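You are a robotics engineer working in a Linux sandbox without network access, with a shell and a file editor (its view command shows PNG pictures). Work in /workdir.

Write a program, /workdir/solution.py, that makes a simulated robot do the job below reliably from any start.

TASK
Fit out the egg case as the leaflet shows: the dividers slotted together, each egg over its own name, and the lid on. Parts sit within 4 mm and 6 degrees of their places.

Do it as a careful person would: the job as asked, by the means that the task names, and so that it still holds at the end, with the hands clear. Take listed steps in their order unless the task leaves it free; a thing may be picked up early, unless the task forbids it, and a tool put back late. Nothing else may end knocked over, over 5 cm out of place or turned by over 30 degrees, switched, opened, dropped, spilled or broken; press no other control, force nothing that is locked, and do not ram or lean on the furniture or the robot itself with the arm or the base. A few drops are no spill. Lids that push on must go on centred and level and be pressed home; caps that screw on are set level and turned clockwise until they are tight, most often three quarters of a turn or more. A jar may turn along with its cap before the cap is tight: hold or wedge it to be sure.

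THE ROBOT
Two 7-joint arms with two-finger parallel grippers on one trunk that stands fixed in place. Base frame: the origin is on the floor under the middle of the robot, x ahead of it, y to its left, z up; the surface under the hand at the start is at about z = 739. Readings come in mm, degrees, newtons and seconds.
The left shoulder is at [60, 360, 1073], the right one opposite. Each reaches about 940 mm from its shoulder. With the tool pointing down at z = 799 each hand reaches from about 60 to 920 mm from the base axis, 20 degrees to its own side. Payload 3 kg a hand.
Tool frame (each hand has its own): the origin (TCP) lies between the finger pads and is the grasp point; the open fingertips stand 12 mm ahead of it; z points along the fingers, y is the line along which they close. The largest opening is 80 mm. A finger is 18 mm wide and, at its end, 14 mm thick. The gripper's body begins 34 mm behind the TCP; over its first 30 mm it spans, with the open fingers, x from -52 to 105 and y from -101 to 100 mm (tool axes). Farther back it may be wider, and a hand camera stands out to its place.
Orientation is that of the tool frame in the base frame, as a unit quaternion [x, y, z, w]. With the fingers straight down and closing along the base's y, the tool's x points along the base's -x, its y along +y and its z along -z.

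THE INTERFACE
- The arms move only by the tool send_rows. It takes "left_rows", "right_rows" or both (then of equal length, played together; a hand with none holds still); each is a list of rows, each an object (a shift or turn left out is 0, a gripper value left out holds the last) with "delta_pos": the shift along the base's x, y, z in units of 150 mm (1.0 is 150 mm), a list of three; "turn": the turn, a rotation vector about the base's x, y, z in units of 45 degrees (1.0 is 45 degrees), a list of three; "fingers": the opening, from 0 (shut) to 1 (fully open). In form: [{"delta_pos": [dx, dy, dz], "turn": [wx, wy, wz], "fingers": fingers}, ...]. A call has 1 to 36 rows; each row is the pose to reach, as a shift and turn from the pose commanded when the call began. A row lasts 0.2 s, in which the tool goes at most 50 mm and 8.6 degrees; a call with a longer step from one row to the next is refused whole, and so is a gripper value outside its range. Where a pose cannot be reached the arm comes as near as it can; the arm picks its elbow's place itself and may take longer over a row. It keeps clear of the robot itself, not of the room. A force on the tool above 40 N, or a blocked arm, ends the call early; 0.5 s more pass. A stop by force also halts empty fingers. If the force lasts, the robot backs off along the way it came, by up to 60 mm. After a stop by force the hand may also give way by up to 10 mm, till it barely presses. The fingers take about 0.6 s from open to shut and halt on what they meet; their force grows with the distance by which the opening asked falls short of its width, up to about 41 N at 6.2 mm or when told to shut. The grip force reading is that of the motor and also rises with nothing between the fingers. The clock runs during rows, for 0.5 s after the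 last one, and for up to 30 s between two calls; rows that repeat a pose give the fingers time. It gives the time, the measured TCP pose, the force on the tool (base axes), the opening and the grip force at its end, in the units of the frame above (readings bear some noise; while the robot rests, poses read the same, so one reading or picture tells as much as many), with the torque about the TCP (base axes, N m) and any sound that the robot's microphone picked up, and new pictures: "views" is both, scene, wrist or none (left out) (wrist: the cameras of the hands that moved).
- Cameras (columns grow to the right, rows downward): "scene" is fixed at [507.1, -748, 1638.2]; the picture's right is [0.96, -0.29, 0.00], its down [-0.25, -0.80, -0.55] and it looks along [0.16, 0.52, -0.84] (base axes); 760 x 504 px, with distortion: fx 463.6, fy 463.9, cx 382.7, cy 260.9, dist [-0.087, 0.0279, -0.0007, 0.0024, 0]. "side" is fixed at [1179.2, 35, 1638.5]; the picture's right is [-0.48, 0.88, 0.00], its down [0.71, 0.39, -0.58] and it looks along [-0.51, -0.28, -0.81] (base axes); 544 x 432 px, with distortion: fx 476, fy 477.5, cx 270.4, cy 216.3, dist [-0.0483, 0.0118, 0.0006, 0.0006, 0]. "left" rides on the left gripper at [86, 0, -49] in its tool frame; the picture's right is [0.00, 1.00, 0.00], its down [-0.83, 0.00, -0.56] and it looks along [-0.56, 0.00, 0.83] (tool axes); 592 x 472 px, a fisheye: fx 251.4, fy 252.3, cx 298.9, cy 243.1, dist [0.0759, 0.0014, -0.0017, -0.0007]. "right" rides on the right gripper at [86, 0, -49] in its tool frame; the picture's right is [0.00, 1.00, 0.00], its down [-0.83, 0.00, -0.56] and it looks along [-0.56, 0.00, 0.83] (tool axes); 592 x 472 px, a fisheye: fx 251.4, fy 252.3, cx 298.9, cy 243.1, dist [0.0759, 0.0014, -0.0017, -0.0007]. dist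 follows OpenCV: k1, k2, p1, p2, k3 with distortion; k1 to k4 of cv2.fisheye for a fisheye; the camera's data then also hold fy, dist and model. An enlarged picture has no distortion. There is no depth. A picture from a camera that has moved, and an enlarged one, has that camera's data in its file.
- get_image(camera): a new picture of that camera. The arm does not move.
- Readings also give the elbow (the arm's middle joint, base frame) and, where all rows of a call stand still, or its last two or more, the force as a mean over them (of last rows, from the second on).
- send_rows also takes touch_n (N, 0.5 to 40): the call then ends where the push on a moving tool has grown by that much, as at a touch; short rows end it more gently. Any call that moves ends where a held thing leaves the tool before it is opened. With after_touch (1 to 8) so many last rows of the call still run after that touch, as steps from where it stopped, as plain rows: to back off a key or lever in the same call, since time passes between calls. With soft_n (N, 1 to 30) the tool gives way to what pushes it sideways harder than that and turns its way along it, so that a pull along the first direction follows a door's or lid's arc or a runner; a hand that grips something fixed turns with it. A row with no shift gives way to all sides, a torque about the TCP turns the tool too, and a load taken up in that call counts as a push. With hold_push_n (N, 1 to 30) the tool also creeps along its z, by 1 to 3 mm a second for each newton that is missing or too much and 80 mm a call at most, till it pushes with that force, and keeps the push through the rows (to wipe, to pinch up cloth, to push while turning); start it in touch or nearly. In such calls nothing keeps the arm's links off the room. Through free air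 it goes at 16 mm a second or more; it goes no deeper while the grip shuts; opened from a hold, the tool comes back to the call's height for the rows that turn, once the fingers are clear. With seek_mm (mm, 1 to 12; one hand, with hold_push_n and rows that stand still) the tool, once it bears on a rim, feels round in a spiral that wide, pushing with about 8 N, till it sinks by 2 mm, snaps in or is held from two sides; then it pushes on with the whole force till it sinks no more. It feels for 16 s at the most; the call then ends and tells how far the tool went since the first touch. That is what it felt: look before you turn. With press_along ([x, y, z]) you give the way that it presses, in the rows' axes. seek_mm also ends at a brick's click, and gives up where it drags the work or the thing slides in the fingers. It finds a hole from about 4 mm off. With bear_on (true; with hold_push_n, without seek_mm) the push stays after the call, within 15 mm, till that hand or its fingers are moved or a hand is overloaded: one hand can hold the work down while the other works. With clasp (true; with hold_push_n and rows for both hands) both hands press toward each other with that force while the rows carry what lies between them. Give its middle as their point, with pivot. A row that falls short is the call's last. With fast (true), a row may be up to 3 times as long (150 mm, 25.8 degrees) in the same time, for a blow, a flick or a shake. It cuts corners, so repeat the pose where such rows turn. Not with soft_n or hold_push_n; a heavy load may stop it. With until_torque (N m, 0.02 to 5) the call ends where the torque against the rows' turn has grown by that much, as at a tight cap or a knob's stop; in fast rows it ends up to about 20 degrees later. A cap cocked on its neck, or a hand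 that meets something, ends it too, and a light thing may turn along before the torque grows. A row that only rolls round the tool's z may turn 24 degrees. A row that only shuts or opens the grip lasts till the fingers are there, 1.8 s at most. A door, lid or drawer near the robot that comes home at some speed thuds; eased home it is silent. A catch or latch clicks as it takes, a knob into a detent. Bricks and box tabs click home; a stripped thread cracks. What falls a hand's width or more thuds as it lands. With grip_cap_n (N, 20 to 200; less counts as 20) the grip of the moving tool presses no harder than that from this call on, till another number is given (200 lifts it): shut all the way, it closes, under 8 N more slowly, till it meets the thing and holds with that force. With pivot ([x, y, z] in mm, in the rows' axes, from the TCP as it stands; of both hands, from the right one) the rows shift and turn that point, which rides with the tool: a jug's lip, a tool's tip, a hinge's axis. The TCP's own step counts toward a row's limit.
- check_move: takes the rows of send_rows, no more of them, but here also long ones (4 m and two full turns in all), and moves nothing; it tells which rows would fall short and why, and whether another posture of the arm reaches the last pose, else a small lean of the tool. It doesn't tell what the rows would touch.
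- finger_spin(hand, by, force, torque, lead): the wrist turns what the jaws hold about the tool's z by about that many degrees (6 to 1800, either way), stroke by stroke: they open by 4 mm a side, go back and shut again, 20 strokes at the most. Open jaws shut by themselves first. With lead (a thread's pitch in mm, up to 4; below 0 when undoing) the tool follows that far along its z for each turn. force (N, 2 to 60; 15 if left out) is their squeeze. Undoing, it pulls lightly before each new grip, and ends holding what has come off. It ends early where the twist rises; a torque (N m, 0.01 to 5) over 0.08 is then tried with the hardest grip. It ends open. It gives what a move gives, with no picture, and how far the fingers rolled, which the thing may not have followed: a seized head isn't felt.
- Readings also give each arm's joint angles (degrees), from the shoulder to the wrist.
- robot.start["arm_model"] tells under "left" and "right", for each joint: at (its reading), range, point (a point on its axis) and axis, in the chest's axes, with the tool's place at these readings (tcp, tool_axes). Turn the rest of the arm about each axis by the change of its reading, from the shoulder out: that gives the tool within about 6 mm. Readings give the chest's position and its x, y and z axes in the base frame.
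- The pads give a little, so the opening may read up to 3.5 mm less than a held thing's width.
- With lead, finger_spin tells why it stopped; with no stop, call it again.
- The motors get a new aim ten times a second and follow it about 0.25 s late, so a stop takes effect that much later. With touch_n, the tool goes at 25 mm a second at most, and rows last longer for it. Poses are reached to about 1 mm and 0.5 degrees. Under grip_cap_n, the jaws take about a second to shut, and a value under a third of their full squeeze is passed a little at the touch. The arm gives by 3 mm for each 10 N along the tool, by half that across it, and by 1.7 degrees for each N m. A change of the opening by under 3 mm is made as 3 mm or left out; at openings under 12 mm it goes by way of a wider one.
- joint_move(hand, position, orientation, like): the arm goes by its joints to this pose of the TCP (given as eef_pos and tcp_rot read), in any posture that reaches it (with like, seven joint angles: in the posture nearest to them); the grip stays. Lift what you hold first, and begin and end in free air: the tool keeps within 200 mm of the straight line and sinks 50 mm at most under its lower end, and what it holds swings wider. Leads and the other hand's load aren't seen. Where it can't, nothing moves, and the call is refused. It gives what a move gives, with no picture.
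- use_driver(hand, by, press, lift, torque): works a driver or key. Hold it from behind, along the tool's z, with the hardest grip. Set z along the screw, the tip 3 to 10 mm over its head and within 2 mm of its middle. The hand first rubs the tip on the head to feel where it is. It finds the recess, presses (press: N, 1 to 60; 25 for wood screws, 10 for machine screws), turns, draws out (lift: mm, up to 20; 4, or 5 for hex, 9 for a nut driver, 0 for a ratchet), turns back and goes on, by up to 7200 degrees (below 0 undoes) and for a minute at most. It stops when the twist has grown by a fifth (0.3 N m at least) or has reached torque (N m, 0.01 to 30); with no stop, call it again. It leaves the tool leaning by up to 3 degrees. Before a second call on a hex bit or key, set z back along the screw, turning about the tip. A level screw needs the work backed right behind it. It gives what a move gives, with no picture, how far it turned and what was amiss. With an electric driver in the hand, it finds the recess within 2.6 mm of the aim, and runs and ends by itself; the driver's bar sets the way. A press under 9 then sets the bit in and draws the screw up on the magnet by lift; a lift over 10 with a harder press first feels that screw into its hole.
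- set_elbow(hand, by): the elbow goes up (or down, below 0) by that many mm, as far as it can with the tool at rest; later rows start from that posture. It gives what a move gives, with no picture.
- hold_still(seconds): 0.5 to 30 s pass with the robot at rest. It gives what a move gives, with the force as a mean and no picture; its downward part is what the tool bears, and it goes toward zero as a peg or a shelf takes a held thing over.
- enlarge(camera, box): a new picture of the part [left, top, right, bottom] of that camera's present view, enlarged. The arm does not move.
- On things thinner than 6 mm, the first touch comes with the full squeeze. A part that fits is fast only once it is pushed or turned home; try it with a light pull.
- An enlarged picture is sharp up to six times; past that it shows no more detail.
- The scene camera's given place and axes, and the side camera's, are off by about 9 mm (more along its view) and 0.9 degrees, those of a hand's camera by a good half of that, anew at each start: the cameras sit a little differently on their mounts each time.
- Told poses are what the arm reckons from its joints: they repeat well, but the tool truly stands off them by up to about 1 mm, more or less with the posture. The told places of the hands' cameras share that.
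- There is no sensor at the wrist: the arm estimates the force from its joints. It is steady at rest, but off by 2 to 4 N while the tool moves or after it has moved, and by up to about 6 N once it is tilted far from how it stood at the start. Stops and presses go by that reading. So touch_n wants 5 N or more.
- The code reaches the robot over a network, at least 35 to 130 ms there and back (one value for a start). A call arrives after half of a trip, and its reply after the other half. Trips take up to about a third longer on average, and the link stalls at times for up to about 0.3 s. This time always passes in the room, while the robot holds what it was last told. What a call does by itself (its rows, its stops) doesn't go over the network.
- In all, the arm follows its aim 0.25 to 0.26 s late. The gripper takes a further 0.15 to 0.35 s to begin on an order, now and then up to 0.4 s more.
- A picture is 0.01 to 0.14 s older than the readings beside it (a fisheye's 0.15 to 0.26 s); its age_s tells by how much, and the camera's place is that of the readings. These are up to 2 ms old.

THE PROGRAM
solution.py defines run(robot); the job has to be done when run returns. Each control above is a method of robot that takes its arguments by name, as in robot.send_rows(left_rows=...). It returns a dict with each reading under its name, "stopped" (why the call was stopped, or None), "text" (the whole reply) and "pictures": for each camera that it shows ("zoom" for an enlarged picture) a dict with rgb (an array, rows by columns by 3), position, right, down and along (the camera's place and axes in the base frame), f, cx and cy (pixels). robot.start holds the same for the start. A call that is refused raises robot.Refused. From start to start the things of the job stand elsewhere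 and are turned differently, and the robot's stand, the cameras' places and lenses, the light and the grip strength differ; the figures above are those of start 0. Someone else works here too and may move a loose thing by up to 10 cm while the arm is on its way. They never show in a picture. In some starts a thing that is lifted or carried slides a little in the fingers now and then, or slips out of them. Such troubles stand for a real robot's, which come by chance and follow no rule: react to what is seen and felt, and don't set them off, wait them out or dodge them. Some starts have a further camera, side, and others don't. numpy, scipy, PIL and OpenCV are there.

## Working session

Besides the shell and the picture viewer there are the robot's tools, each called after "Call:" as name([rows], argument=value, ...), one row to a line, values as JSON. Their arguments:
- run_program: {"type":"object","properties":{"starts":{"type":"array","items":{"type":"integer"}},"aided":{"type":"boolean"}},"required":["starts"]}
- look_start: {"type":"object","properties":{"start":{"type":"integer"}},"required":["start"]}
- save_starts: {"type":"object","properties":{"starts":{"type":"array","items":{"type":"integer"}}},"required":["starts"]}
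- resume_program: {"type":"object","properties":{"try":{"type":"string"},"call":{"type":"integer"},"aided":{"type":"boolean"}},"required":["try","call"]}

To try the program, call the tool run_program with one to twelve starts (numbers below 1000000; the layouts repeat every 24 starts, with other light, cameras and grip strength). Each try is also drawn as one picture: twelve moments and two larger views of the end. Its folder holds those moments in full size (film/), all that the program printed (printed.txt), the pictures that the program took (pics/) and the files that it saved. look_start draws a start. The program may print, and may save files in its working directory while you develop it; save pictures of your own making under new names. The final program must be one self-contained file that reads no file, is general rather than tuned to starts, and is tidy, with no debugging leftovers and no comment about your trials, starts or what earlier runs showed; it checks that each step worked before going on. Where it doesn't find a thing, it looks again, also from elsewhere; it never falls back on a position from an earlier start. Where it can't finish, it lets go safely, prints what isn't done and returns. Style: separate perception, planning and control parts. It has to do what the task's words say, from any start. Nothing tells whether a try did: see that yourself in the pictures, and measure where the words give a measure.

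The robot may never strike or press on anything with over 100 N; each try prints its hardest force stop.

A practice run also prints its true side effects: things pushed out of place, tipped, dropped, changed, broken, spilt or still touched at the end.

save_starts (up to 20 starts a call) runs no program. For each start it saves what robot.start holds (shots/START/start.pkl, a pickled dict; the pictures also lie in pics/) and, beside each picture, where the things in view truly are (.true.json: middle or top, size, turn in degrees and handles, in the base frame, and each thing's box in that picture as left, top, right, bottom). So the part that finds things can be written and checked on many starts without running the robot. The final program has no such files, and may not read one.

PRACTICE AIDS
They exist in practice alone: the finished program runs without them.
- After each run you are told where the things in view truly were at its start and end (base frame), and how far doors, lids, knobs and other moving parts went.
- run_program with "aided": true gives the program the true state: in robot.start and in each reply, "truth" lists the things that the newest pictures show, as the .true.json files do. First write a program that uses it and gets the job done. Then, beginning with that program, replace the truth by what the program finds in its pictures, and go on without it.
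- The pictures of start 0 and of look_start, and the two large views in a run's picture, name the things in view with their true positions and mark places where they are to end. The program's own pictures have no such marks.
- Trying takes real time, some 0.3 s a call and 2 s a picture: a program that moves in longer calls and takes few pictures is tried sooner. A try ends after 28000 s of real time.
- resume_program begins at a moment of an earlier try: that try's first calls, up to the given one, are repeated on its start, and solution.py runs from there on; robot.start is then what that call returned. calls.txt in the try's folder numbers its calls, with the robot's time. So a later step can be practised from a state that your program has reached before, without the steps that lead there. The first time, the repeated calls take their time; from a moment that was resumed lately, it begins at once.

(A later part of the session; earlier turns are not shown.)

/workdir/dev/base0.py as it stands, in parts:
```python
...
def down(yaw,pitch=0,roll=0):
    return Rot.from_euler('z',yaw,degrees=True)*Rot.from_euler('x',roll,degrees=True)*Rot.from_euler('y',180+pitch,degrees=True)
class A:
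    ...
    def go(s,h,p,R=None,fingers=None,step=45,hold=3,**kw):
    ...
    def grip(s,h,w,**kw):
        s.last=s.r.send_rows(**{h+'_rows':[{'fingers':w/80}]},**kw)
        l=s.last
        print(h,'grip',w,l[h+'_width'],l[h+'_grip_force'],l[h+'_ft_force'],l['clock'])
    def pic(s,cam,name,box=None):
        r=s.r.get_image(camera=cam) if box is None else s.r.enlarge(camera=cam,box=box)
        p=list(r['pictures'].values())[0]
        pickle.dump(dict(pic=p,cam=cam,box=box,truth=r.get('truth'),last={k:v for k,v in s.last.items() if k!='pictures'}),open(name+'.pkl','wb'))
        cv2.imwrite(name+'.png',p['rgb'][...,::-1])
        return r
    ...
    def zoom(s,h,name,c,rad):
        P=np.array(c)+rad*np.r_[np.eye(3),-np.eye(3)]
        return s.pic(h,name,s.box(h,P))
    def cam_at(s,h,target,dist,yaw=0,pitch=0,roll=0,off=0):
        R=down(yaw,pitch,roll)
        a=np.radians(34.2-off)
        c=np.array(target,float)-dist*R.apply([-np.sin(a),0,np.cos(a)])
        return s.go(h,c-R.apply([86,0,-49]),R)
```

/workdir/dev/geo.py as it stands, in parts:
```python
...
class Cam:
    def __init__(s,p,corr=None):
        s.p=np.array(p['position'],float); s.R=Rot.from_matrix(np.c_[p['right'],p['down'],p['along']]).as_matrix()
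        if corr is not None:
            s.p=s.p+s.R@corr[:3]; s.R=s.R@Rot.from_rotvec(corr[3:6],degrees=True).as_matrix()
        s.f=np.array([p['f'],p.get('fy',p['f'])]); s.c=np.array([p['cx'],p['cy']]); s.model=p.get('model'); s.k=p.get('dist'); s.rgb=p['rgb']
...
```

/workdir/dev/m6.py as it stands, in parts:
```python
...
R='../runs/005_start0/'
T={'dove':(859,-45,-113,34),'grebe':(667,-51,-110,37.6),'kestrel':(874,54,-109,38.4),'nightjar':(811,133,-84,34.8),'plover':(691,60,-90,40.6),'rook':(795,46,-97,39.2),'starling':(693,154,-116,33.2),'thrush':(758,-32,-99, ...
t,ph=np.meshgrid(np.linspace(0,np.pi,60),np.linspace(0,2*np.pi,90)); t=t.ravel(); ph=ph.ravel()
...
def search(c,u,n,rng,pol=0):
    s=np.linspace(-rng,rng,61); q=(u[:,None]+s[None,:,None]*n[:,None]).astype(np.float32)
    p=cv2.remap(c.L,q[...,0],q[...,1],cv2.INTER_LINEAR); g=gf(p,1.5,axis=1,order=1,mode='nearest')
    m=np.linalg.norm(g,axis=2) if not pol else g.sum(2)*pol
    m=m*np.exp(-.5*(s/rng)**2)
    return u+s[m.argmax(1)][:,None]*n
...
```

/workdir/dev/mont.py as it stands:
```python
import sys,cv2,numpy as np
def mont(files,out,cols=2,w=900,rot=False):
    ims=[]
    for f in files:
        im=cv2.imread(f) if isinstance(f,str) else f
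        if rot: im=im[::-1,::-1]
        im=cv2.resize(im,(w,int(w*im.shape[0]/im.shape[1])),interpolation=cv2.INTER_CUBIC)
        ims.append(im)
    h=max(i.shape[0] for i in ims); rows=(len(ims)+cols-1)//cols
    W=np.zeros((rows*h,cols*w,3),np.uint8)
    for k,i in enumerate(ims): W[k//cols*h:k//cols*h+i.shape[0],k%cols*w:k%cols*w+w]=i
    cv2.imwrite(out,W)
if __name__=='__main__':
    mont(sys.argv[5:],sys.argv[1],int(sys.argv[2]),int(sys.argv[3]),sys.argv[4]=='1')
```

View /workdir/pics/a.png

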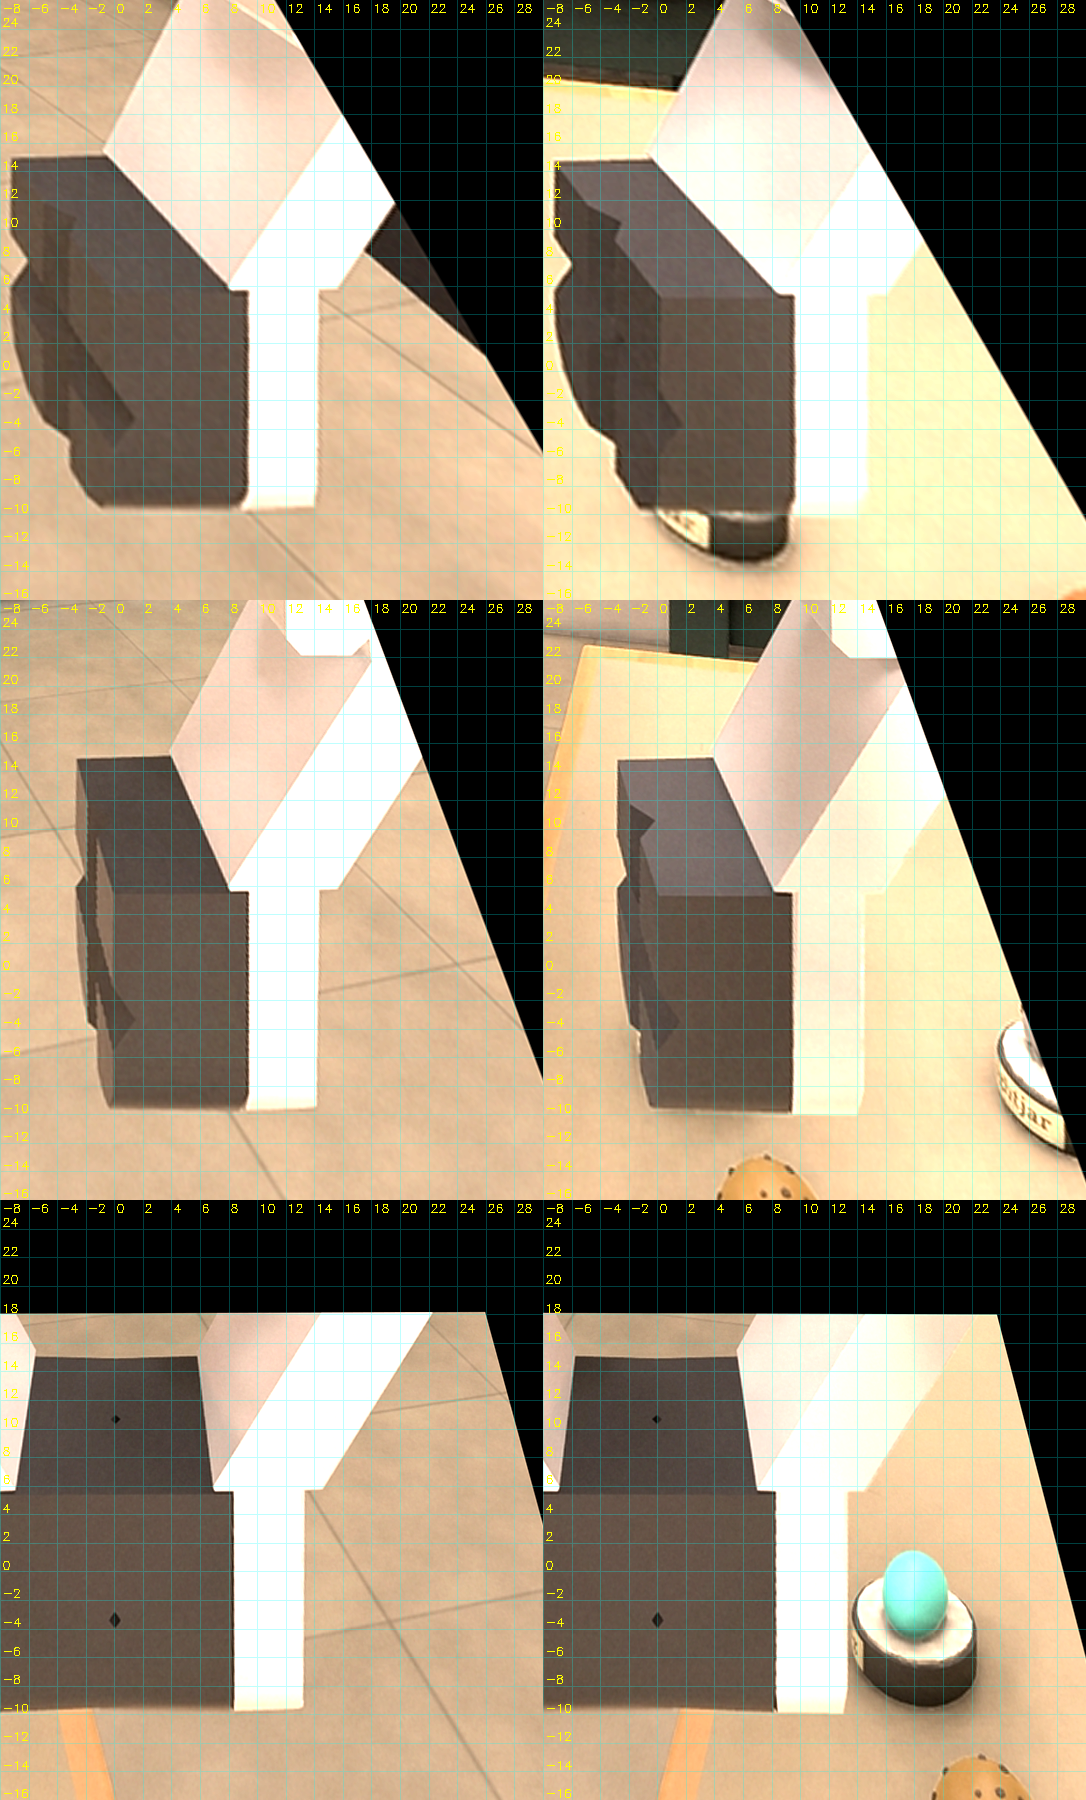

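```bash
mkdir -p /workdir/src; cd /workdir/src; cat > 00_geometry.py <<'E'
"""Fit out the egg case: long divider, short dividers, back row, front row, lid.

The file has five parts: geometry, the shapes of the things, perception,
planning and control; the job at the end strings them together.
Lengths are in mm, angles in degrees and poses are 4 x 4 matrices.
"""
import functools
import itertools

import cv2
import numpy as np
from scipy import ndimage
from scipy.optimize import linear_sum_assignment
from scipy.spatial import ConvexHull
from scipy.spatial.transform import Rotation

# =============================================================================
# Geometry
# =============================================================================

X, Y, Z = np.eye(3)


def frame(position=(0, 0, 0), turn=(0, 0, 0)):
    """The pose with this position and this rotation vector."""
    pose = np.eye(4)
    pose[:3, :3] = cv2.Rodrigues(np.radians(np.asarray(turn, float)))[0]
    pose[:3, 3] = position
    return pose


def inverse(pose):
    result = np.eye(4)
    result[:3, :3] = pose[:3, :3].T
    result[:3, 3] = -pose[:3, 3] @ pose[:3, :3]
    return result


def apply(pose, points):
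    return np.asarray(points, float) @ pose[:3, :3].T + pose[:3, 3]


def shifted(pose, shift):
    return frame(shift) @ pose


def turn_of(pose):
    return Rotation.from_matrix(pose[:3, :3]).as_rotvec(degrees=True)


def yaw_of(pose):
    return np.degrees(np.arctan2(pose[1, 0], pose[0, 0]))


def tilt_of(pose):
    return np.degrees(np.arccos(np.clip(pose[2, 2], -1, 1)))


def levelled(pose, height):
    """The upright pose at this height with the same x, y and yaw."""
    return frame((pose[0, 3], pose[1, 3], height), yaw_of(pose) * Z)


def step_between(start, end):
    """The shift and the turn, in the outer axes, that lead from start to end."""
    return end[:3, 3] - start[:3, 3], turn_of(end @ inverse(start))


def stepped(pose, shift, turn):
    """The pose after a shift and a turn about its own origin, in the outer axes."""
    result = frame(turn=turn) @ pose
    result[:3, 3] = pose[:3, 3] + shift
    return result


def length(vectors):
    return np.linalg.norm(vectors, axis=-1)


def unit(vectors):
    return vectors / (length(vectors)[..., None] + 1e-12)


def wrapped(angle):
    return (angle + 180) % 360 - 180


def circle(count):
    """Unit vectors spread evenly round the z axis."""
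    angles = np.arange(count) * 2 * np.pi / count
    return np.stack([np.cos(angles), np.sin(angles), 0 * angles], axis=1)


E
cat > 10_shapes.py <<'E'
# =============================================================================
# Shapes. A thing's origin is the middle of its foot; x is its long way and,
# for the case and the eggs, -y is the side from which the names are read.
# =============================================================================

CASE_OUT, CASE_IN = (111.0, 59.0), (102.0, 50.0)  # half sizes
CASE_FLOOR, CASE_RIM = 8.0, 56.0
CELL_PITCH = 52.0
DIVIDER_HEIGHT, DIVIDER_THICKNESS = 24.0, 4.0
RACK_TOP = 8.0
RACK_SLOTS = (60.0, 20.0, -20.0, -60.0)  # the long divider's first
BOX_RADIUS, BOX_HEIGHT = 21.0, 15.0
LID_LIP, LID_TOP, LID_GLASS, LID_BAR = 7.0, 15.0, 11.5, 20.0
KNOB_RADIUS, KNOB_FOOT, KNOB_TOP = 11.0, 24.0, 34.0
FINGERTIP = 12.0

# Half lengths of the eggs in the leaflet's order: back row, then front row.
EGG_SIZES = {"thrush": 13.5, "dove": 15.5, "plover": 20.0, "rook": 19.0,
             "kestrel": 18.5, "grebe": 18.0, "nightjar": 16.0, "starling": 15.0}
CELLS = np.array([(column * CELL_PITCH, row * CELL_PITCH, CASE_FLOOR)
                  for row in (0.5, -0.5) for column in (-1.5, -0.5, 0.5, 1.5)])
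DOTS = CELLS + 14.0 * Y  # each name has a dot in its egg's colour

DARKER, EITHER, BRIGHTER = -1, 0, 1  # how the picture looks beyond an edge


def block(xs, ys, zs):
    return np.array(list(itertools.product(xs, ys, zs)), float)


def drum(radius, low, high, count=16):
    return np.vstack([circle(count) * radius + low * Z, circle(count) * radius + high * Z])


def edge_rows(points, tangents, outwards, beyond):
    """Pieces of edge, one a row: middle, half piece, outward direction, contrast."""
    rows = np.empty((len(points), 10))
    rows[:, :3], rows[:, 3:6], rows[:, 6:9], rows[:, 9] = points, tangents, outwards, beyond
    return rows


def line(start, end, outward, beyond=EITHER, piece=8.0):
    start, end = np.array(start, float), np.array(end, float)
    count = max(2, int(length(end - start) / piece))
    shares = (np.arange(count)[:, None] + 1) / (count + 1)
    return edge_rows(start + shares * (end - start), (end - start) / (2 * count + 2),
                     outward, beyond)


def rectangle(half_x, half_y, height, beyond=EITHER):
    sides = []
    for sign in (-1, 1):
        x, y = sign * half_x, sign * half_y
        sides += [line((x, -half_y, height), (x, half_y, height), sign * X, beyond, 6.0),
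                  line((-half_x, y, height), (half_x, y, height), sign * Y, beyond, 9.0)]
    return np.vstack(sides)


def ring(centre, radius, count, beyond=EITHER):
    outwards = circle(count)
    return edge_rows(centre + radius * outwards, np.cross(Z, outwards) * radius * 0.08,
                     outwards, beyond)


def outline(points, eye, count, beyond=EITHER):
    """Evenly spread pieces of the outline of a convex body as seen from the eye."""
    ahead = unit(points.mean(axis=0) - eye)
    across = unit(np.cross(ahead, np.eye(3)[np.argmin(np.abs(ahead))]))
    plane = np.array([across, np.cross(ahead, across)])
    seen = (points - eye) @ plane.T / ((points - eye) @ ahead)[:, None]
    corners = ConvexHull(seen).vertices
    following = np.roll(corners, -1)
    sides = seen[following] - seen[corners]
    way = np.concatenate([[0], np.cumsum(length(sides))])
    wanted = (np.arange(count) + 0.5) / count * way[-1]
    side = np.searchsorted(way, wanted) - 1
    share = ((wanted - way[side]) / length(sides[side]))[:, None]
    middles = points[corners[side]] * (1 - share) + points[following[side]] * share
    tangents = unit(sides[side] @ plane)
    piece = way[-1] * length(middles[0] - eye) / count
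    return edge_rows(middles, tangents * piece * 0.4, np.cross(tangents, ahead), beyond)


class Shape:
    """A union of convex solids, each given by its corners, and the edges it shows."""

    def __init__(self, solids, edges=()):
        self.solids = solids
        self.corners = np.vstack(solids)
        self.faces = [np.unique(ConvexHull(solid).equations.round(6), axis=0)
                      for solid in solids]
        self.fixed_edges = np.vstack([np.empty((0, 10)), *edges])
        self.middle = (self.corners.min(axis=0) + self.corners.max(axis=0)) / 2
        self.radius = length(self.corners - self.middle).max()

    def hides(self, eye, points, margin):
        """Which points lie behind the shape, grown by the margin, as seen from the eye."""
        hidden = np.zeros(len(points), bool)
        for faces in self.faces:
            outside = faces[:, :3] @ eye + faces[:, 3] - margin
            rate = (points - eye) @ faces[:, :3].T + 1e-9
            crossing = -outside / rate
            enters = np.where(rate < 0, crossing, 0).max(axis=1, initial=0)
            leaves = np.where(rate > 0, crossing, 1).min(axis=1, initial=1)
            hidden |= enters < leaves
        return hidden

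    def distance(self, points):
        """A lower bound of each point's distance from the shape; below 0 inside."""
        return np.min([(points @ faces[:, :3].T + faces[:, 3]).max(axis=-1)
                       for faces in self.faces], axis=0)

    def edges(self, eye):
        return self.fixed_edges[~self.hides(eye, self.fixed_edges[:, :3], -0.45)]


class CaseShape(Shape):
    def __init__(self):
        (out_x, out_y), (in_x, in_y) = CASE_OUT, CASE_IN
        solids = [block((-out_x, out_x), (-out_y, out_y), (0, CASE_FLOOR))]
        for sign in (-1, 1):
            solids += [block((sign * in_x, sign * out_x), (-out_y, out_y), (0, CASE_RIM)),
                       block((-out_x, out_x), (sign * in_y, sign * out_y), (0, CASE_RIM))]
        super().__init__(solids, [rectangle(in_x, in_y, CASE_FLOOR, DARKER),
                                  rectangle(in_x + 0.2, in_y + 0.2, CASE_RIM - 0.2),
                                  rectangle(out_x - 0.2, out_y - 0.2, 0.3, BRIGHTER),
                                  *(ring(dot, 4.9, 10) for dot in DOTS)])
        self.rim = rectangle(out_x - 0.2, out_y - 0.2, CASE_RIM - 0.3)

    def edges(self, eye):
        return np.vstack([super().edges(eye), against_table(self.rim, eye)])


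def against_table(top_edges, eye):
    """Top edges of a dark thing: where the side below is turned away, the table shows."""
    edges = top_edges.copy()
    edges[np.sum((eye - edges[:, :3]) * edges[:, 6:9], axis=1) < 0, 9] = BRIGHTER
    return edges


class DividerShape(Shape):
    """A board with slots to half its height, open at the top or at the bottom."""

    def __init__(self, half_length, slots, slots_up):
        self.half_length = half_length
        half, top = DIVIDER_THICKNESS / 2, DIVIDER_HEIGHT
        mouth, back = (top, 0.0) if slots_up else (0.0, top)
        opens = Z if slots_up else -Z
        cuts = [-half_length, *(x + side for x in slots for side in (-2.5, 2.5)), half_length]
        bars = [(-half_length, half_length, back, -opens)]
        bars += [(low, high, mouth, opens) for low, high in zip(cuts[::2], cuts[1::2])]
        solids, edges = [], []
        for low, high, z, outward in bars:
            solids.append(block((low, high), (-half, half), (z, top / 2 if z == back else back)))
            for x, side in ((low, -X), (high, X)):
                edges.append(line((x, -half, z), (x, half, z), side + outward, piece=1.0))
                edges += [line((x, y, z), (x, y, top / 2), side, piece=4.0) for y in (-half, half)]
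            edges += [line((low, y, z), (high, y, z), y * Y + outward) for y in (-half, half)]
        super().__init__(solids, edges)

    def edges(self, eye):
        return self.fixed_edges[~self.hides(eye, self.fixed_edges[:, :3], -0.02)]


class EggShape(Shape):
    """An egg fixed on cotton in a round black box that has a label in front."""

    def __init__(self, half_length):
        self.half_length, self.half_width = half_length, 0.74 * half_length
        self.centre = (12.0 + 0.92 * self.half_width) * Z
        self.shell = self.ovoid(31, 40)
        self.box = drum(BOX_RADIUS - 0.1, 0.6, BOX_HEIGHT - 0.6, 48)
        self.egg_alone = Shape([self.ovoid(9, 12)])
        super().__init__([self.ovoid(7, 8), drum(BOX_RADIUS, 0, BOX_HEIGHT)])
        self.cotton = ring(15.3 * Z, 19.4, 48, DARKER)
        sine, cosine = np.sin(np.radians(50.4)), np.cos(np.radians(50.4))
        self.label = np.vstack([
            line((s * 21.2 * sine, -21.2 * cosine, 3), (s * 21.2 * sine, -21.2 * cosine, 12),
                 (s * cosine, sine, 0), DARKER, 1.0) for s in (-1, 1)])

    def ovoid(self, rings, count):
        along = np.linspace(0, np.pi, rings)[:, None]
        girth = self.half_width * np.sin(along) * (1 - 0.11 * np.cos(along))
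        around = circle(count)
        points = np.broadcast_arrays(self.half_length * np.cos(along),
                                     girth * around[:, 0], girth * around[:, 1])
        return np.stack(points, axis=-1).reshape(-1, 3) + self.centre

    def edges(self, eye):
        radial = unit(self.label[:, :3] * (1, 1, 0))
        facing = np.sum(unit(eye - self.label[:, :3]) * radial, axis=1) > 0.15
        below = [outline(self.box, eye, 48, BRIGHTER), self.label[facing]]
        if unit(eye - BOX_HEIGHT * Z)[2] > 0.15:
            below.append(self.cotton)
        below = np.vstack(below)
        shell = outline(self.shell, eye, 56)
        return np.vstack([shell[shell[:, 2] > BOX_HEIGHT + 1],
                          below[~self.egg_alone.hides(eye, below[:, :3], 1.0)]])


class LidShape(Shape):
    def __init__(self):
        out_x, out_y = CASE_OUT
        in_x, in_y = out_x - LID_BAR, out_y - LID_BAR
        solids = [drum(KNOB_RADIUS, LID_GLASS, KNOB_TOP)]
        for sign in (-1, 1):
            solids += [block((sign * in_x, sign * out_x), (-out_y, out_y), (LID_LIP, LID_TOP)),
                       block((-out_x, out_x), (sign * in_y, sign * out_y), (LID_LIP, LID_TOP))]
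        super().__init__(solids, [rectangle(in_x + 0.2, in_y + 0.2, LID_TOP - 0.2),
                                  rectangle(out_x - 0.1, out_y - 0.1, LID_LIP + 0.3, BRIGHTER)])
        self.rim = rectangle(out_x - 0.2, out_y - 0.2, LID_TOP - 0.3)
        self.knob = np.vstack([drum(KNOB_RADIUS, KNOB_FOOT, KNOB_TOP - 2.5, 32),
                               drum(KNOB_RADIUS - 0.7, KNOB_FOOT, KNOB_TOP - 0.8, 32),
                               drum(KNOB_RADIUS - 2.5, KNOB_FOOT, KNOB_TOP, 32)])

    def edges(self, eye):
        fixed = self.fixed_edges[~self.hides(eye, self.fixed_edges[:, :3], -0.25)]
        beside = np.sum(unit(eye - fixed[:, :3]) * fixed[:, 6:9], axis=1) > 0.1
        rim = against_table(self.rim, eye)
        return np.vstack([fixed[beside | (fixed[:, 9] == EITHER)], outline(self.knob, eye, 32),
                          rim[~self.hides(eye, rim[:, :3], -0.45)]])


class HandShape(Shape):
    """The gripper in its tool frame, at one opening."""

    def __init__(self, opening):
        fingers, edges = [], []
        for sign in (-1, 1):
            def ys(*offsets):
                return [sign * (opening / 2 + offset) for offset in offsets]
            face, root, seam, back = ys(0, 8.3, 9.5, 14.5)
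            fingers += [
                np.vstack([block((-8.75, 8.75), (face, back), (-5.4, 9.0)),
                           block((-5.5, 5.5), (face, back), (FINGERTIP,))]),
                np.vstack([block((-9, 9), ys(8.3, 16), (-5.4,)),
                           block((-10.5, 10.5), ys(18, 26.3), (-22,))]),
                block((-10.5, 10.5), ys(12, 26.3), (-22, -34))]
            edges += [line((8.75, seam, -5.4), (8.75, seam, 8), sign * Y, BRIGHTER, 1.0),
                      line((-8.75, root, -5.6), (8.75, root, -5.6), sign * Y, BRIGHTER, 1.5),
                      line((-8.75, face, -5.4), (-8.75, root, -5.6), -Z, BRIGHTER, 1.0),
                      line((7.3, face, 10.8), (7.3, seam, 10.9), Z, BRIGHTER, 1.0)]
        body = [np.vstack([block((-17, 17), (-98, 98), (-34,)),
                           block((-22, 22), (-104, 104), (-44, -150))]),
                block((-53, -22), (-19, 19), (-43, -82)),
                block((76, 118), (-18, 18), (-44, -84)),
                drum(50, -92, -260)]
        super().__init__(fingers + body, edges)
        self.in_view = Shape(fingers + body[:1])

    def edges(self, eye):
        return self.fixed_edges


@functools.lru_cache(maxsize=None)
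def hand_shape(opening):
    return HandShape(opening)


CASE, LID = CaseShape(), LidShape()
LONG_DIVIDER = DividerShape(101.5, (-CELL_PITCH, 0, CELL_PITCH), slots_up=True)
SHORT_DIVIDER = DividerShape(49.0, (0,), slots_up=False)
EGGS = {name: EggShape(size) for name, size in EGG_SIZES.items()}

E
cat > 20_vision.py <<'E'

# =============================================================================
# Perception: pictures, and fitting shapes to their edges
# =============================================================================

# The told axes of a hand's camera in the tool frame, as columns.
CAMERA_AXES = Rotation.from_matrix(
    [[0, -0.827, -0.5622], [1, 0, 0], [0, -0.5622, 0.827]]).as_matrix()


def told_camera_pose(picture):
    pose = frame(picture["position"])
    axes = np.column_stack([picture["right"], picture["down"], picture["along"]])
    pose[:3, :3] = Rotation.from_matrix(axes).as_matrix()
    return pose


class Lens:
    """Maps points in a camera's axes to the pixels of one of its pictures."""

    def __init__(self, picture):
        self.focal = np.array([picture["f"], picture.get("fy", picture["f"])], float)
        self.centre = np.array([picture["cx"], picture["cy"]], float)
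        self.model, self.dist = picture.get("model"), picture.get("dist")
        self.size = np.array(picture["rgb"].shape[1::-1])

    def project(self, points):
        across, depth = points[..., :2], points[..., 2:]
        if self.model == "fisheye":
            radius = length(across)[..., None] + 1e-9
            angle = np.arctan2(radius, depth)
            flat = across / radius * angle * np.polyval([*self.dist[::-1], 1], angle ** 2)
        else:
            flat = across / np.maximum(depth, 1e-3)
            if self.model == "radial":
                k1, k2, p1, p2 = self.dist[:4]
                square = np.minimum(np.sum(flat ** 2, axis=-1, keepdims=True), 4.0)
                skew = np.array([p2, p1])
                flat = (flat * (1 + k1 * square + k2 * square ** 2 + 2 * (flat @ skew)[..., None])
                        + square * skew)
        return flat * self.focal + self.centre

    def shows(self, points, border=3):
        pixels = self.project(points)
        inside = np.all((pixels > border) & (pixels < self.size - 1 - border), axis=-1)
        return inside & (unit(points)[..., 2] > 0.45)


class View:
    """A picture, the pose of its camera and what of the robot stands in the way."""

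    def __init__(self, picture, pose, tool=None, screens=()):
        self.image = picture["rgb"].astype(np.float32)
        self.lens = Lens(picture)
        self.pose, self.tool, self.screens = pose, tool, list(screens)

    def project(self, points):
        return self.lens.project(apply(inverse(self.pose), points))

    def sample(self, pixels):
        """The colours at these pixels, in an array of any shape."""
        grid = pixels.reshape(-1, pixels.shape[-2], 2).astype(np.float32)
        colours = cv2.remap(self.image, grid, None, cv2.INTER_LINEAR,
                            borderMode=cv2.BORDER_REPLICATE)
        return colours.reshape(*pixels.shape[:-1], 3)

    def sees(self, points, screens=()):
        """Which of the points are in the picture and behind none of the (shape, pose) pairs."""
        seen = self.lens.shows(apply(inverse(self.pose), points))
        for shape, pose in [*self.screens, *screens]:
            back = inverse(pose)
            seen[seen] = ~shape.hides(apply(back, self.pose[:3, 3]), apply(back, points[seen]), 1.0)
        return seen


class EdgeScan:
    """How strongly a picture changes across the expected edges of one shape.

    `place` maps the parameters being fitted to the shape's pose in the camera's
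    axes. Each edge piece gets a profile of STEPS steps to either side of it.
    """
    STEPS = 32

    def __init__(self, view, edges, place, values, spread):
        pose = place(values)
        points = edges[:, :3]

        def pixels_of(at, shift=0.0):
            return view.lens.project(apply(at, points + shift))

        pixels = pixels_of(pose)
        along = pixels_of(pose, edges[:, 3:6]) - pixels
        normals = unit(along)[:, ::-1] * (1, -1)
        outward = np.sum((pixels_of(pose, 0.3 * edges[:, 6:9]) - pixels) * normals, axis=1)
        normals *= np.where(outward < 0, -1, 1)[:, None]
        slopes = np.column_stack([
            np.sum((pixels_of(place(values + 0.01 * axis)) - pixels) * normals, axis=1) / 0.01
            for axis in np.eye(len(values))])
        step = np.maximum(0.3, 2.2 * length(slopes * spread) / self.STEPS)
        offsets = np.arange(-self.STEPS, self.STEPS + 1) * step[:, None]
        strip = pixels[:, None] + offsets[..., None] * normals[:, None]
        colours = np.mean([view.sample(strip + share * along[:, None])
                           for share in np.linspace(-1, 1, 7)], axis=0)
        blur = max(0.7, 0.8 / np.median(step))
        change = ndimage.gaussian_filter1d(colours, blur, axis=1, order=1, mode="nearest")
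        level = ndimage.gaussian_filter1d(colours.mean(axis=2), 20, axis=1, mode="nearest")
        change *= (np.maximum(3.5 / step[:, None], 2.5 * blur) / (level + 15))[..., None]
        bright = change.mean(axis=2)
        strength = np.hypot(bright, 1.5 * length(change - bright[..., None]))
        self.strength = np.where(bright * edges[:, 9:] < -0.02, 0.15 * strength, strength)
        self.slopes = slopes / step[:, None]
        per_mm = view.lens.focal[0] / length(apply(pose, points))
        self.noise = np.hypot(0.4, 0.15 * per_mm) / step


def edge_peaks(strength):
    """Worth (0 to 1) and exact place of the local maxima along each profile."""
    left, middle, right = strength[:, :-2], strength[:, 1:-1], strength[:, 2:]
    strongest = ndimage.maximum_filter1d(middle, 15, axis=1)
    peak = (middle >= left) & (middle > right) & (middle > 0.4 * strongest)
    worth = np.where(peak, middle ** 2 / (middle ** 2 + 0.1 ** 2), 0.0)
    worth *= 0.75 + 0.25 * np.minimum(middle / 0.5, 1.0)
    offset = np.where(peak, 0.5 * (left - right) / np.minimum(left - 2 * middle + right, -1e-9), 0)
    return worth, np.arange(middle.shape[1]) - middle.shape[1] // 2 + offset


def best_shift(worth, slopes, noise, spread):
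    """The change of the parameters that lays most edges on peaks, by an annealed search."""
    random = np.random.default_rng(0)
    tries = random.normal(size=(1500, len(spread))) * spread
    rows, middle = np.arange(len(worth)), worth.shape[1] // 2
    gaps = np.arange(-12, 13)
    around = np.lib.stride_tricks.sliding_window_view(np.pad(worth, ((0, 0), (12, 12))), 25, axis=1)
    stiffness = slopes.T @ slopes / len(slopes)
    for width in (5.0, 4.0, 3.0, 2.2, 1.6, 1.2, 0.9, 0.7):
        widths = np.hypot(width, noise)[:, None, None]
        field = (around * np.exp(-0.5 * (gaps / widths) ** 2)).max(axis=2)
        field[:, [0, -1]] = 0
        places = np.clip(np.rint(tries @ slopes.T).astype(int) + middle, 0, 2 * middle)
        scores = field[rows, places].mean(axis=1) - 0.004 * np.sum((tries / spread) ** 2, axis=1)
        best = tries[np.argsort(-scores)[:40]]
        scatter = np.linalg.inv(stiffness * len(spread) / width ** 2 + np.diag(6 / spread ** 2))
        jitter = random.multivariate_normal(0 * spread, scatter, 800)
        tries = np.vstack([best, np.repeat(best, 20, axis=0) + jitter])
    return best[0]


def fit_edges(sightings, spread):
    """Fit parameters, expected within `spread` of zero, to edges in pictures.

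    `sightings(values)` lists (view, edges, place). Returns the values and the
    share of the edges that were found where these values put them.
    """
    spread = np.array(spread, float)
    values, quality = np.zeros(len(spread)), 0.0
    for scale in (1.0, 0.25, 0.05):
        scans = [EdgeScan(view, edges, place, values, spread * scale)
                 for view, edges, place in sightings(values) if len(edges)]
        if sum(len(scan.noise) for scan in scans) < 12:
            return values, 0.0
        worth, places = edge_peaks(np.vstack([scan.strength for scan in scans]))
        slopes = np.vstack([scan.slopes for scan in scans])
        noise = np.concatenate([scan.noise for scan in scans])
        shift = best_shift(worth, slopes, noise, spread * scale) if scale > 0.1 else 0 * spread
        noise, rows = np.hypot(noise, 0.4), np.arange(len(worth))
        for _ in range(6):
            misses = (places - (slopes @ shift)[:, None]) / noise[:, None]
            support = worth * np.exp(-misses ** 2 / 8)
            chosen = support.argmax(axis=1)
            weighted = slopes.T * support[rows, chosen] / noise ** 2
            shift = np.linalg.solve(weighted @ slopes + np.diag(4 / spread ** 2),
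                                    weighted @ places[rows, chosen] - 4 * values / spread ** 2)
        values, quality = values + shift, support[rows, chosen].mean()
    return values, quality


def fit_pose(shape, guess, views, spread, screens=(), axes=None):
    """The pose near the guess at which the shape fits the views, and the fit's quality.

    `spread` gives the doubt in x, y, z and in the turns about them, in the frame
    `axes` (by default that of the guess); 0 holds that part of the pose.
    """
    axes = guess if axes is None else axes
    spread = np.array(spread, float)
    free, rest = np.eye(6)[spread > 0], inverse(axes) @ guess

    def pose_at(values):
        change = values @ free
        return axes @ frame(change[:3], change[3:]) @ rest

    def sightings(values):
        pose = pose_at(values)
        for view in views:
            edges = shape.edges(apply(inverse(pose), view.pose[:3, 3]))
            yield (view, edges[view.sees(apply(pose, edges[:, :3]), screens)],
                   lambda at, back=inverse(view.pose): back @ pose_at(at))

    values, quality = fit_edges(sightings, spread[spread > 0])
    return pose_at(values), quality


def fit_mount(mount, finger_view, opening, case_views, case, screens):
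    """Where a hand's camera truly sits in the tool frame, and where the case stands.

    The pads tie the camera to the tool; the case, seen from several poses of the
    hand, gives its direction.
    """
    pads = hand_shape(opening).fixed_edges

    def mount_at(values):
        return frame(values[:3], values[3:6] if len(values) > 3 else (0, 0, 0)) @ mount

    def case_at(values):
        return case @ frame(values[6:9], values[9] * Z)

    def pads_seen(_):
        yield finger_view, pads, lambda at: inverse(mount_at(at))

    def all_seen(values):
        yield from pads_seen(values)
        for view in case_views:
            view.pose = view.tool @ mount_at(values)
            edges = CASE.edges(apply(inverse(case_at(values)), view.pose[:3, 3]))
            yield (view, edges[view.sees(apply(case_at(values), edges[:, :3]), screens)],
                   lambda at, tool=view.tool: inverse(tool @ mount_at(at)) @ case_at(at))

    values, pad_quality = fit_edges(pads_seen, (5, 4, 5, 0.4, 0.1, 0.4))
    mount = mount_at(values)
    case_views[0].pose = case_views[0].tool @ mount
    case, quality = fit_pose(CASE, case, case_views[:1], (7, 7, 7, 0, 0, 3), screens)
    for doubt in (1.0, 0.4):
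        values, quality = fit_edges(all_seen, doubt * np.array([.4, .4, .4, .6, .6, .6, 2, 2, 1.5, .6]))
        mount, case = mount_at(values), case_at(values)
    return mount, case, min(quality, pad_quality)

E
cd ../dev; cat > lib.py <<'E'
import glob,pickle,sys
for _f in sorted(glob.glob('/workdir/src/[0-8]*.py')): exec(compile(open(_f).read(),_f,'exec'))
np.set_printoptions(precision=2,suppress=True,linewidth=200)
from mont import mont
def load(f): return pickle.load(open(f,'rb'))
def p6(T): return np.r_[T[:3,3],turn_of(T)]
def draw(view,items,screens=(),im=None):
    if im is None: im=np.ascontiguousarray(view.image[...,::-1].astype(np.uint8))
    for shape,pose in items:
        e=shape.edges(apply(inverse(pose),view.pose[:3,3])); P=apply(pose,e[:,:3])
        if not isinstance(shape,HandShape): P=P[view.sees(P,screens)]
        for u in view.project(P): cv2.circle(im,tuple(int(round(v*16)) for v in u),16,(0,255,0),-1,cv2.LINE_AA,4)
    return im
TOLD={'left':(85.65,.5,-48.4),'right':(84.7,1,-47.7)}
def told_mount(h):
    M=frame(TOLD[h]); M[:3,:3]=CAMERA_AXES; return M
def hview(d,mount=None,h=None):
    h=h or d['cam']; M=told_mount(h); tool=told_camera_pose(d['pic'])@inverse(M)
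    w=d['last'][h+'_width']
    return View(d['pic'],tool@(M if mount is None else mount),tool,[(hand_shape(round(w)).in_view,tool)])
E
cat > t1.py <<'E'
from lib import *
import time
R='../runs/004_start0/'
M=told_mount('right')
print('BA',p6(M@frame([0.01,3.41,-9.44],[-0.27,0.055,0.175])@inverse(M)))
fv=hview(load(R+'own80.pkl'))
for sel in([1],[0],[1,3],[1,5],[0,5,6],[3,5,6],[0,1,2,3,4,5,6,7]):
    t=time.time()
    V=[hview(load(R+f'cz{k}.pkl')) for k in sel]
    m,c,q=fit_mount(M,fv,80,V,frame((770,-192,733),(0,0,-115)),[])
    print(sel,p6(m@inverse(M)),p6(c),round(q,2),round(time.time()-t,2))
fv.pose=fv.tool@m
for v in V:
    v.pose=v.tool@m
    p,q=fit_pose(CASE,c,[v],(2,2,1,0,0,1)); print(p6(inverse(c)@p),round(q,2))
ims=[draw(fv,[(hand_shape(80),fv.tool)]),draw(V[6],[(CASE,c)])]
z=c[2,3]
for f,shape,g in [('003_start0/lidz',LID,frame((749,-464,z),-101*Z)),('005_start0/lid2',LID,frame((749,-464,z),-101*Z)),('003_start0/rackz',LONG_DIVIDER,frame((626,-509,z+8),-108*Z)),('003_start0/rackz',SHORT_DIVIDER,frame((550,-485,z+8),-108*Z)),('005_start0/e1_thrush',EGGS['thrush'],frame((758,-32,z),-99*Z)),('005_start0/e0_grebe',EGGS['grebe'],frame((667,-51,z),-110*Z))]:
    v=hview(load('../runs/'+f+'.pkl'),m,'right'); t=time.time()
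    p,q=fit_pose(shape,g@frame((3,-2,0),(0,0,1)),[v],(3,3,1,0,0,10 if shape.radius<40 else 2)); print(f,p6(p),round(q,2),round(time.time()-t,2))
    ims.append(draw(v,[(shape,p)]))
mont(ims,'../pics/a.png',4,500,True)
E
python3 t1.py
```

```text
BA [  2.27  -0.04 -10.12  -0.14  -0.27   0.11]
[1] [  2.39  -0.1  -10.32  -0.02  -0.33   0.06] [ 763.17 -199.07  740.54   -0.     -0.   -118.13] 0.87 0.27
[0] [  2.37  -0.08 -10.32  -0.    -0.26   0.09] [ 762.65 -199.12  740.92   -0.     -0.   -118.14] 0.86 0.25
[1, 3] [  2.41  -0.15 -10.33  -0.19  -0.31   0.03] [ 763.34 -198.59  740.51   -0.     -0.   -118.11] 0.84 0.38
[1, 5] [  2.4   -0.16 -10.32  -0.19  -0.32   0.  ] [ 763.37 -198.64  740.52   -0.     -0.   -118.07] 0.83 0.4
[0, 5, 6] [  2.31  -0.24 -10.27  -0.27  -0.33  -0.17] [ 763.37 -198.53  740.47   -0.     -0.   -117.91] 0.84 0.56
[3, 5, 6] [  2.32  -0.19 -10.28  -0.23  -0.3   -0.09] [ 763.33 -198.6   740.34   -0.     -0.   -117.99] 0.84 0.61
[0, 1, 2, 3, 4, 5, 6, 7] [  2.37  -0.17 -10.26  -0.21  -0.33  -0.03] [ 763.3  -198.59  740.42   -0.     -0.   -118.06] 0.81 1.52
[ 0.06 -0.06  0.4   0.    0.    0.02] 0.83
[0.02 0.12 0.06 0.   0.   0.01] 0.83
[-0.06  0.06  0.1   0.    0.   -0.03] 0.83
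[ 0.03  0.01 -0.06  0.    0.    0.01] 0.83
[-0.09 -0.03 -0.05  0.    0.    0.03] 0.81
[-0.04  0.08  0.    0.    0.    0.04] 0.81
[ 0.02  0.08 -0.16  0.    0.   -0.04] 0.87
[ 0.15 -0.39  0.19  0.    0.    0.02] 0.81
003_start0/lidz [ 748.62 -465.48  740.46   -0.     -0.   -101.39] 0.91 0.05
005_start0/lid2 [ 748.61 -464.43  740.12   -0.     -0.   -101.2 ] 0.82 0.04
003_start0/rackz [ 626.95 -509.18  748.14   -0.     -0.   -107.64] 0.83 0.03
003_start0/rackz [ 550.27 -484.81  748.93   -0.     -0.   -107.59] 0.81 0.02
005_start0/e1_thrush [758.14 -32.58 740.34  -0.    -0.   -99.97] 0.85 0.04
005_start0/e0_grebe [ 667.76  -50.21  740.78   -0.     -0.   -110.15] 0.9 0.03
```

View /workdir/pics/a.png

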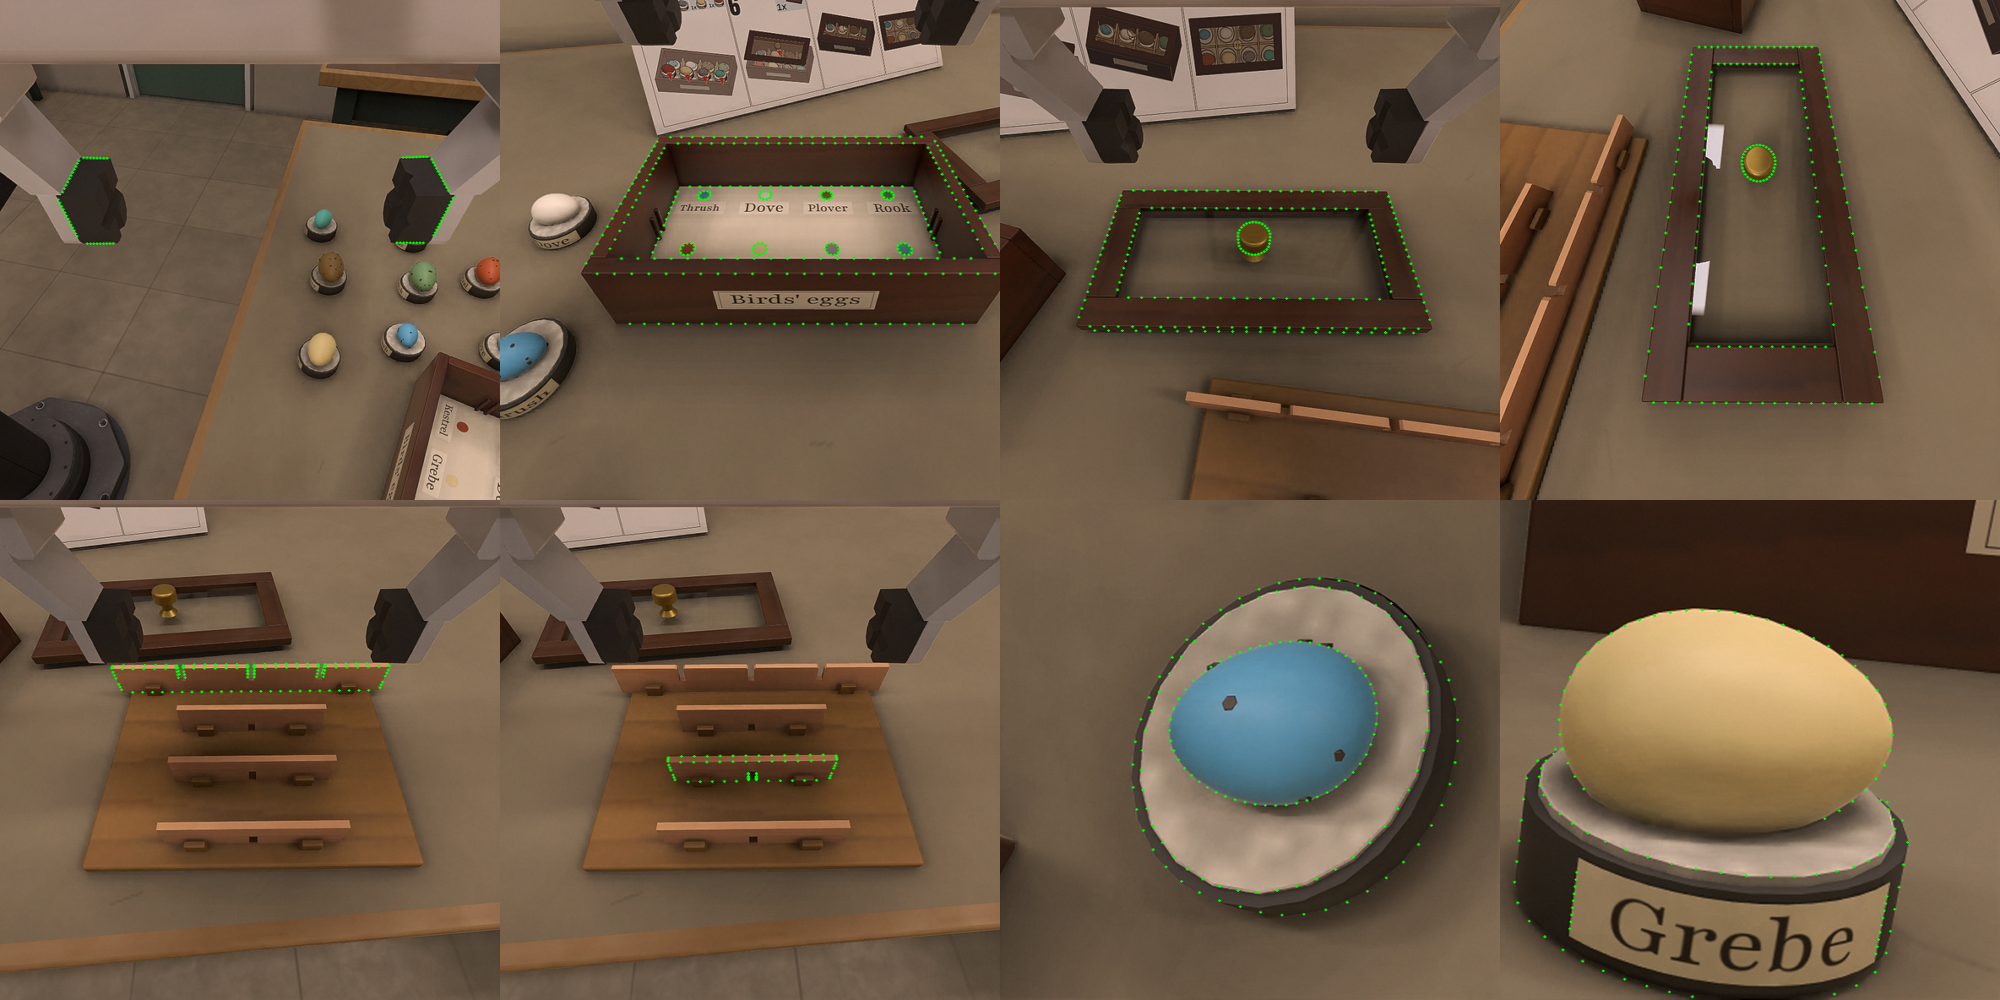

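```bash
cd /workdir; cat dev/base0.py > solution.py; cat >> solution.py <<'E'
def run(robot):
    a=A(robot)
    a.go('left',[450,420,1077])
    ey=np.array([np.cos(np.radians(-28.1)),np.sin(np.radians(-28.1)),0]); ez=np.array([0,0,1.])
    c=np.array([763.3,-198.6,740.4]); wall=50; log=[]
    for k,(yaw,pitch,depth,ext) in enumerate([(62,0,4,29.5),(62,0,14,29.5),(62,0,22,34),(62,0,30,39),(62,0,40,41.3),(17,0,10,27),(17,0,28,33),(17,30,28,25),(-28,0,10,9),(-28,30,20,9)]):
        R=down(yaw,pitch); z=(56-depth+12)*ez
        a.go('right',c-(wall-50)*ey+100*ez,R,fingers=30,hold=0)
        a.go('right',c-(wall-50)*ey+z,step=20,hold=0)
        wall+=7
        a.go('right',c-(wall-ext)*ey+z,step=1.5 if ext>20 else 2)
        log.append({k:v for k,v in a.last.items() if k!='pictures'})
        a.go('right',c-(wall-50)*ey+z,step=10,hold=0)
        a.go('right',c-(wall-50)*ey+120*ez,hold=0)
        a.cam_at('right',c-(wall-50)*ey+25*ez,200,-28,0,0,25)
        a.zoom('right',f'p{k}',c-(wall-50)*ey+25*ez,135)
    pickle.dump(log,open('log.pkl','wb'))
    e=np.array([667.7,-50.3,740.4])
    a.go('right',e+120*ez,down(-20.3),fingers=55)
    a.go('right',e+(24.2+9)*ez,step=20)
    a.grip('right',0)
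    a.pic('right','g0',[200,170,400,370])
    a.go('right',e+120*ez)
    a.pic('right','g1',[200,170,400,370])
    a.go('right',e+(24.2+9+5)*ez,step=20)
    a.grip('right',40)
    a.go('right',e+120*ez)
    a.zoom('right','g2',e+20*ez,35)
    a.go('right',e+120*ez,down(25,-25),fingers=55)
    a.go('right',e+24.2*ez-down(25,-25).apply([0,0,7]),step=20)
    a.pic('right','g3',[200,170,400,370])
    a.grip('right',0,grip_cap_n=20)
    a.pic('right','g4',[200,170,400,370])
    a.go('right',e+120*ez)
    a.pic('right','g5',[200,170,400,370])
    a.last=robot.hold_still(seconds=10)
    a.pic('right','g6',[200,170,400,370])
    a.go('right',e+(24.2+25)*ez-down(25,-25).apply([0,0,7]),step=20)
    a.grip('right',37)
    print(a.last['text'])
    a.go('right',e+120*ez)
    a.zoom('right','g7',e+20*ez,35)
    p=np.array([680,-320,740.4])
    a.go('right',p+130*ez,down(0),fingers=20)
    a.go('right',p+20*ez)
    a.go('right',p+5*ez,step=.5,hold=0,touch_n=6)
    print(a.last['text'])
E
```

```text
(no output)
```

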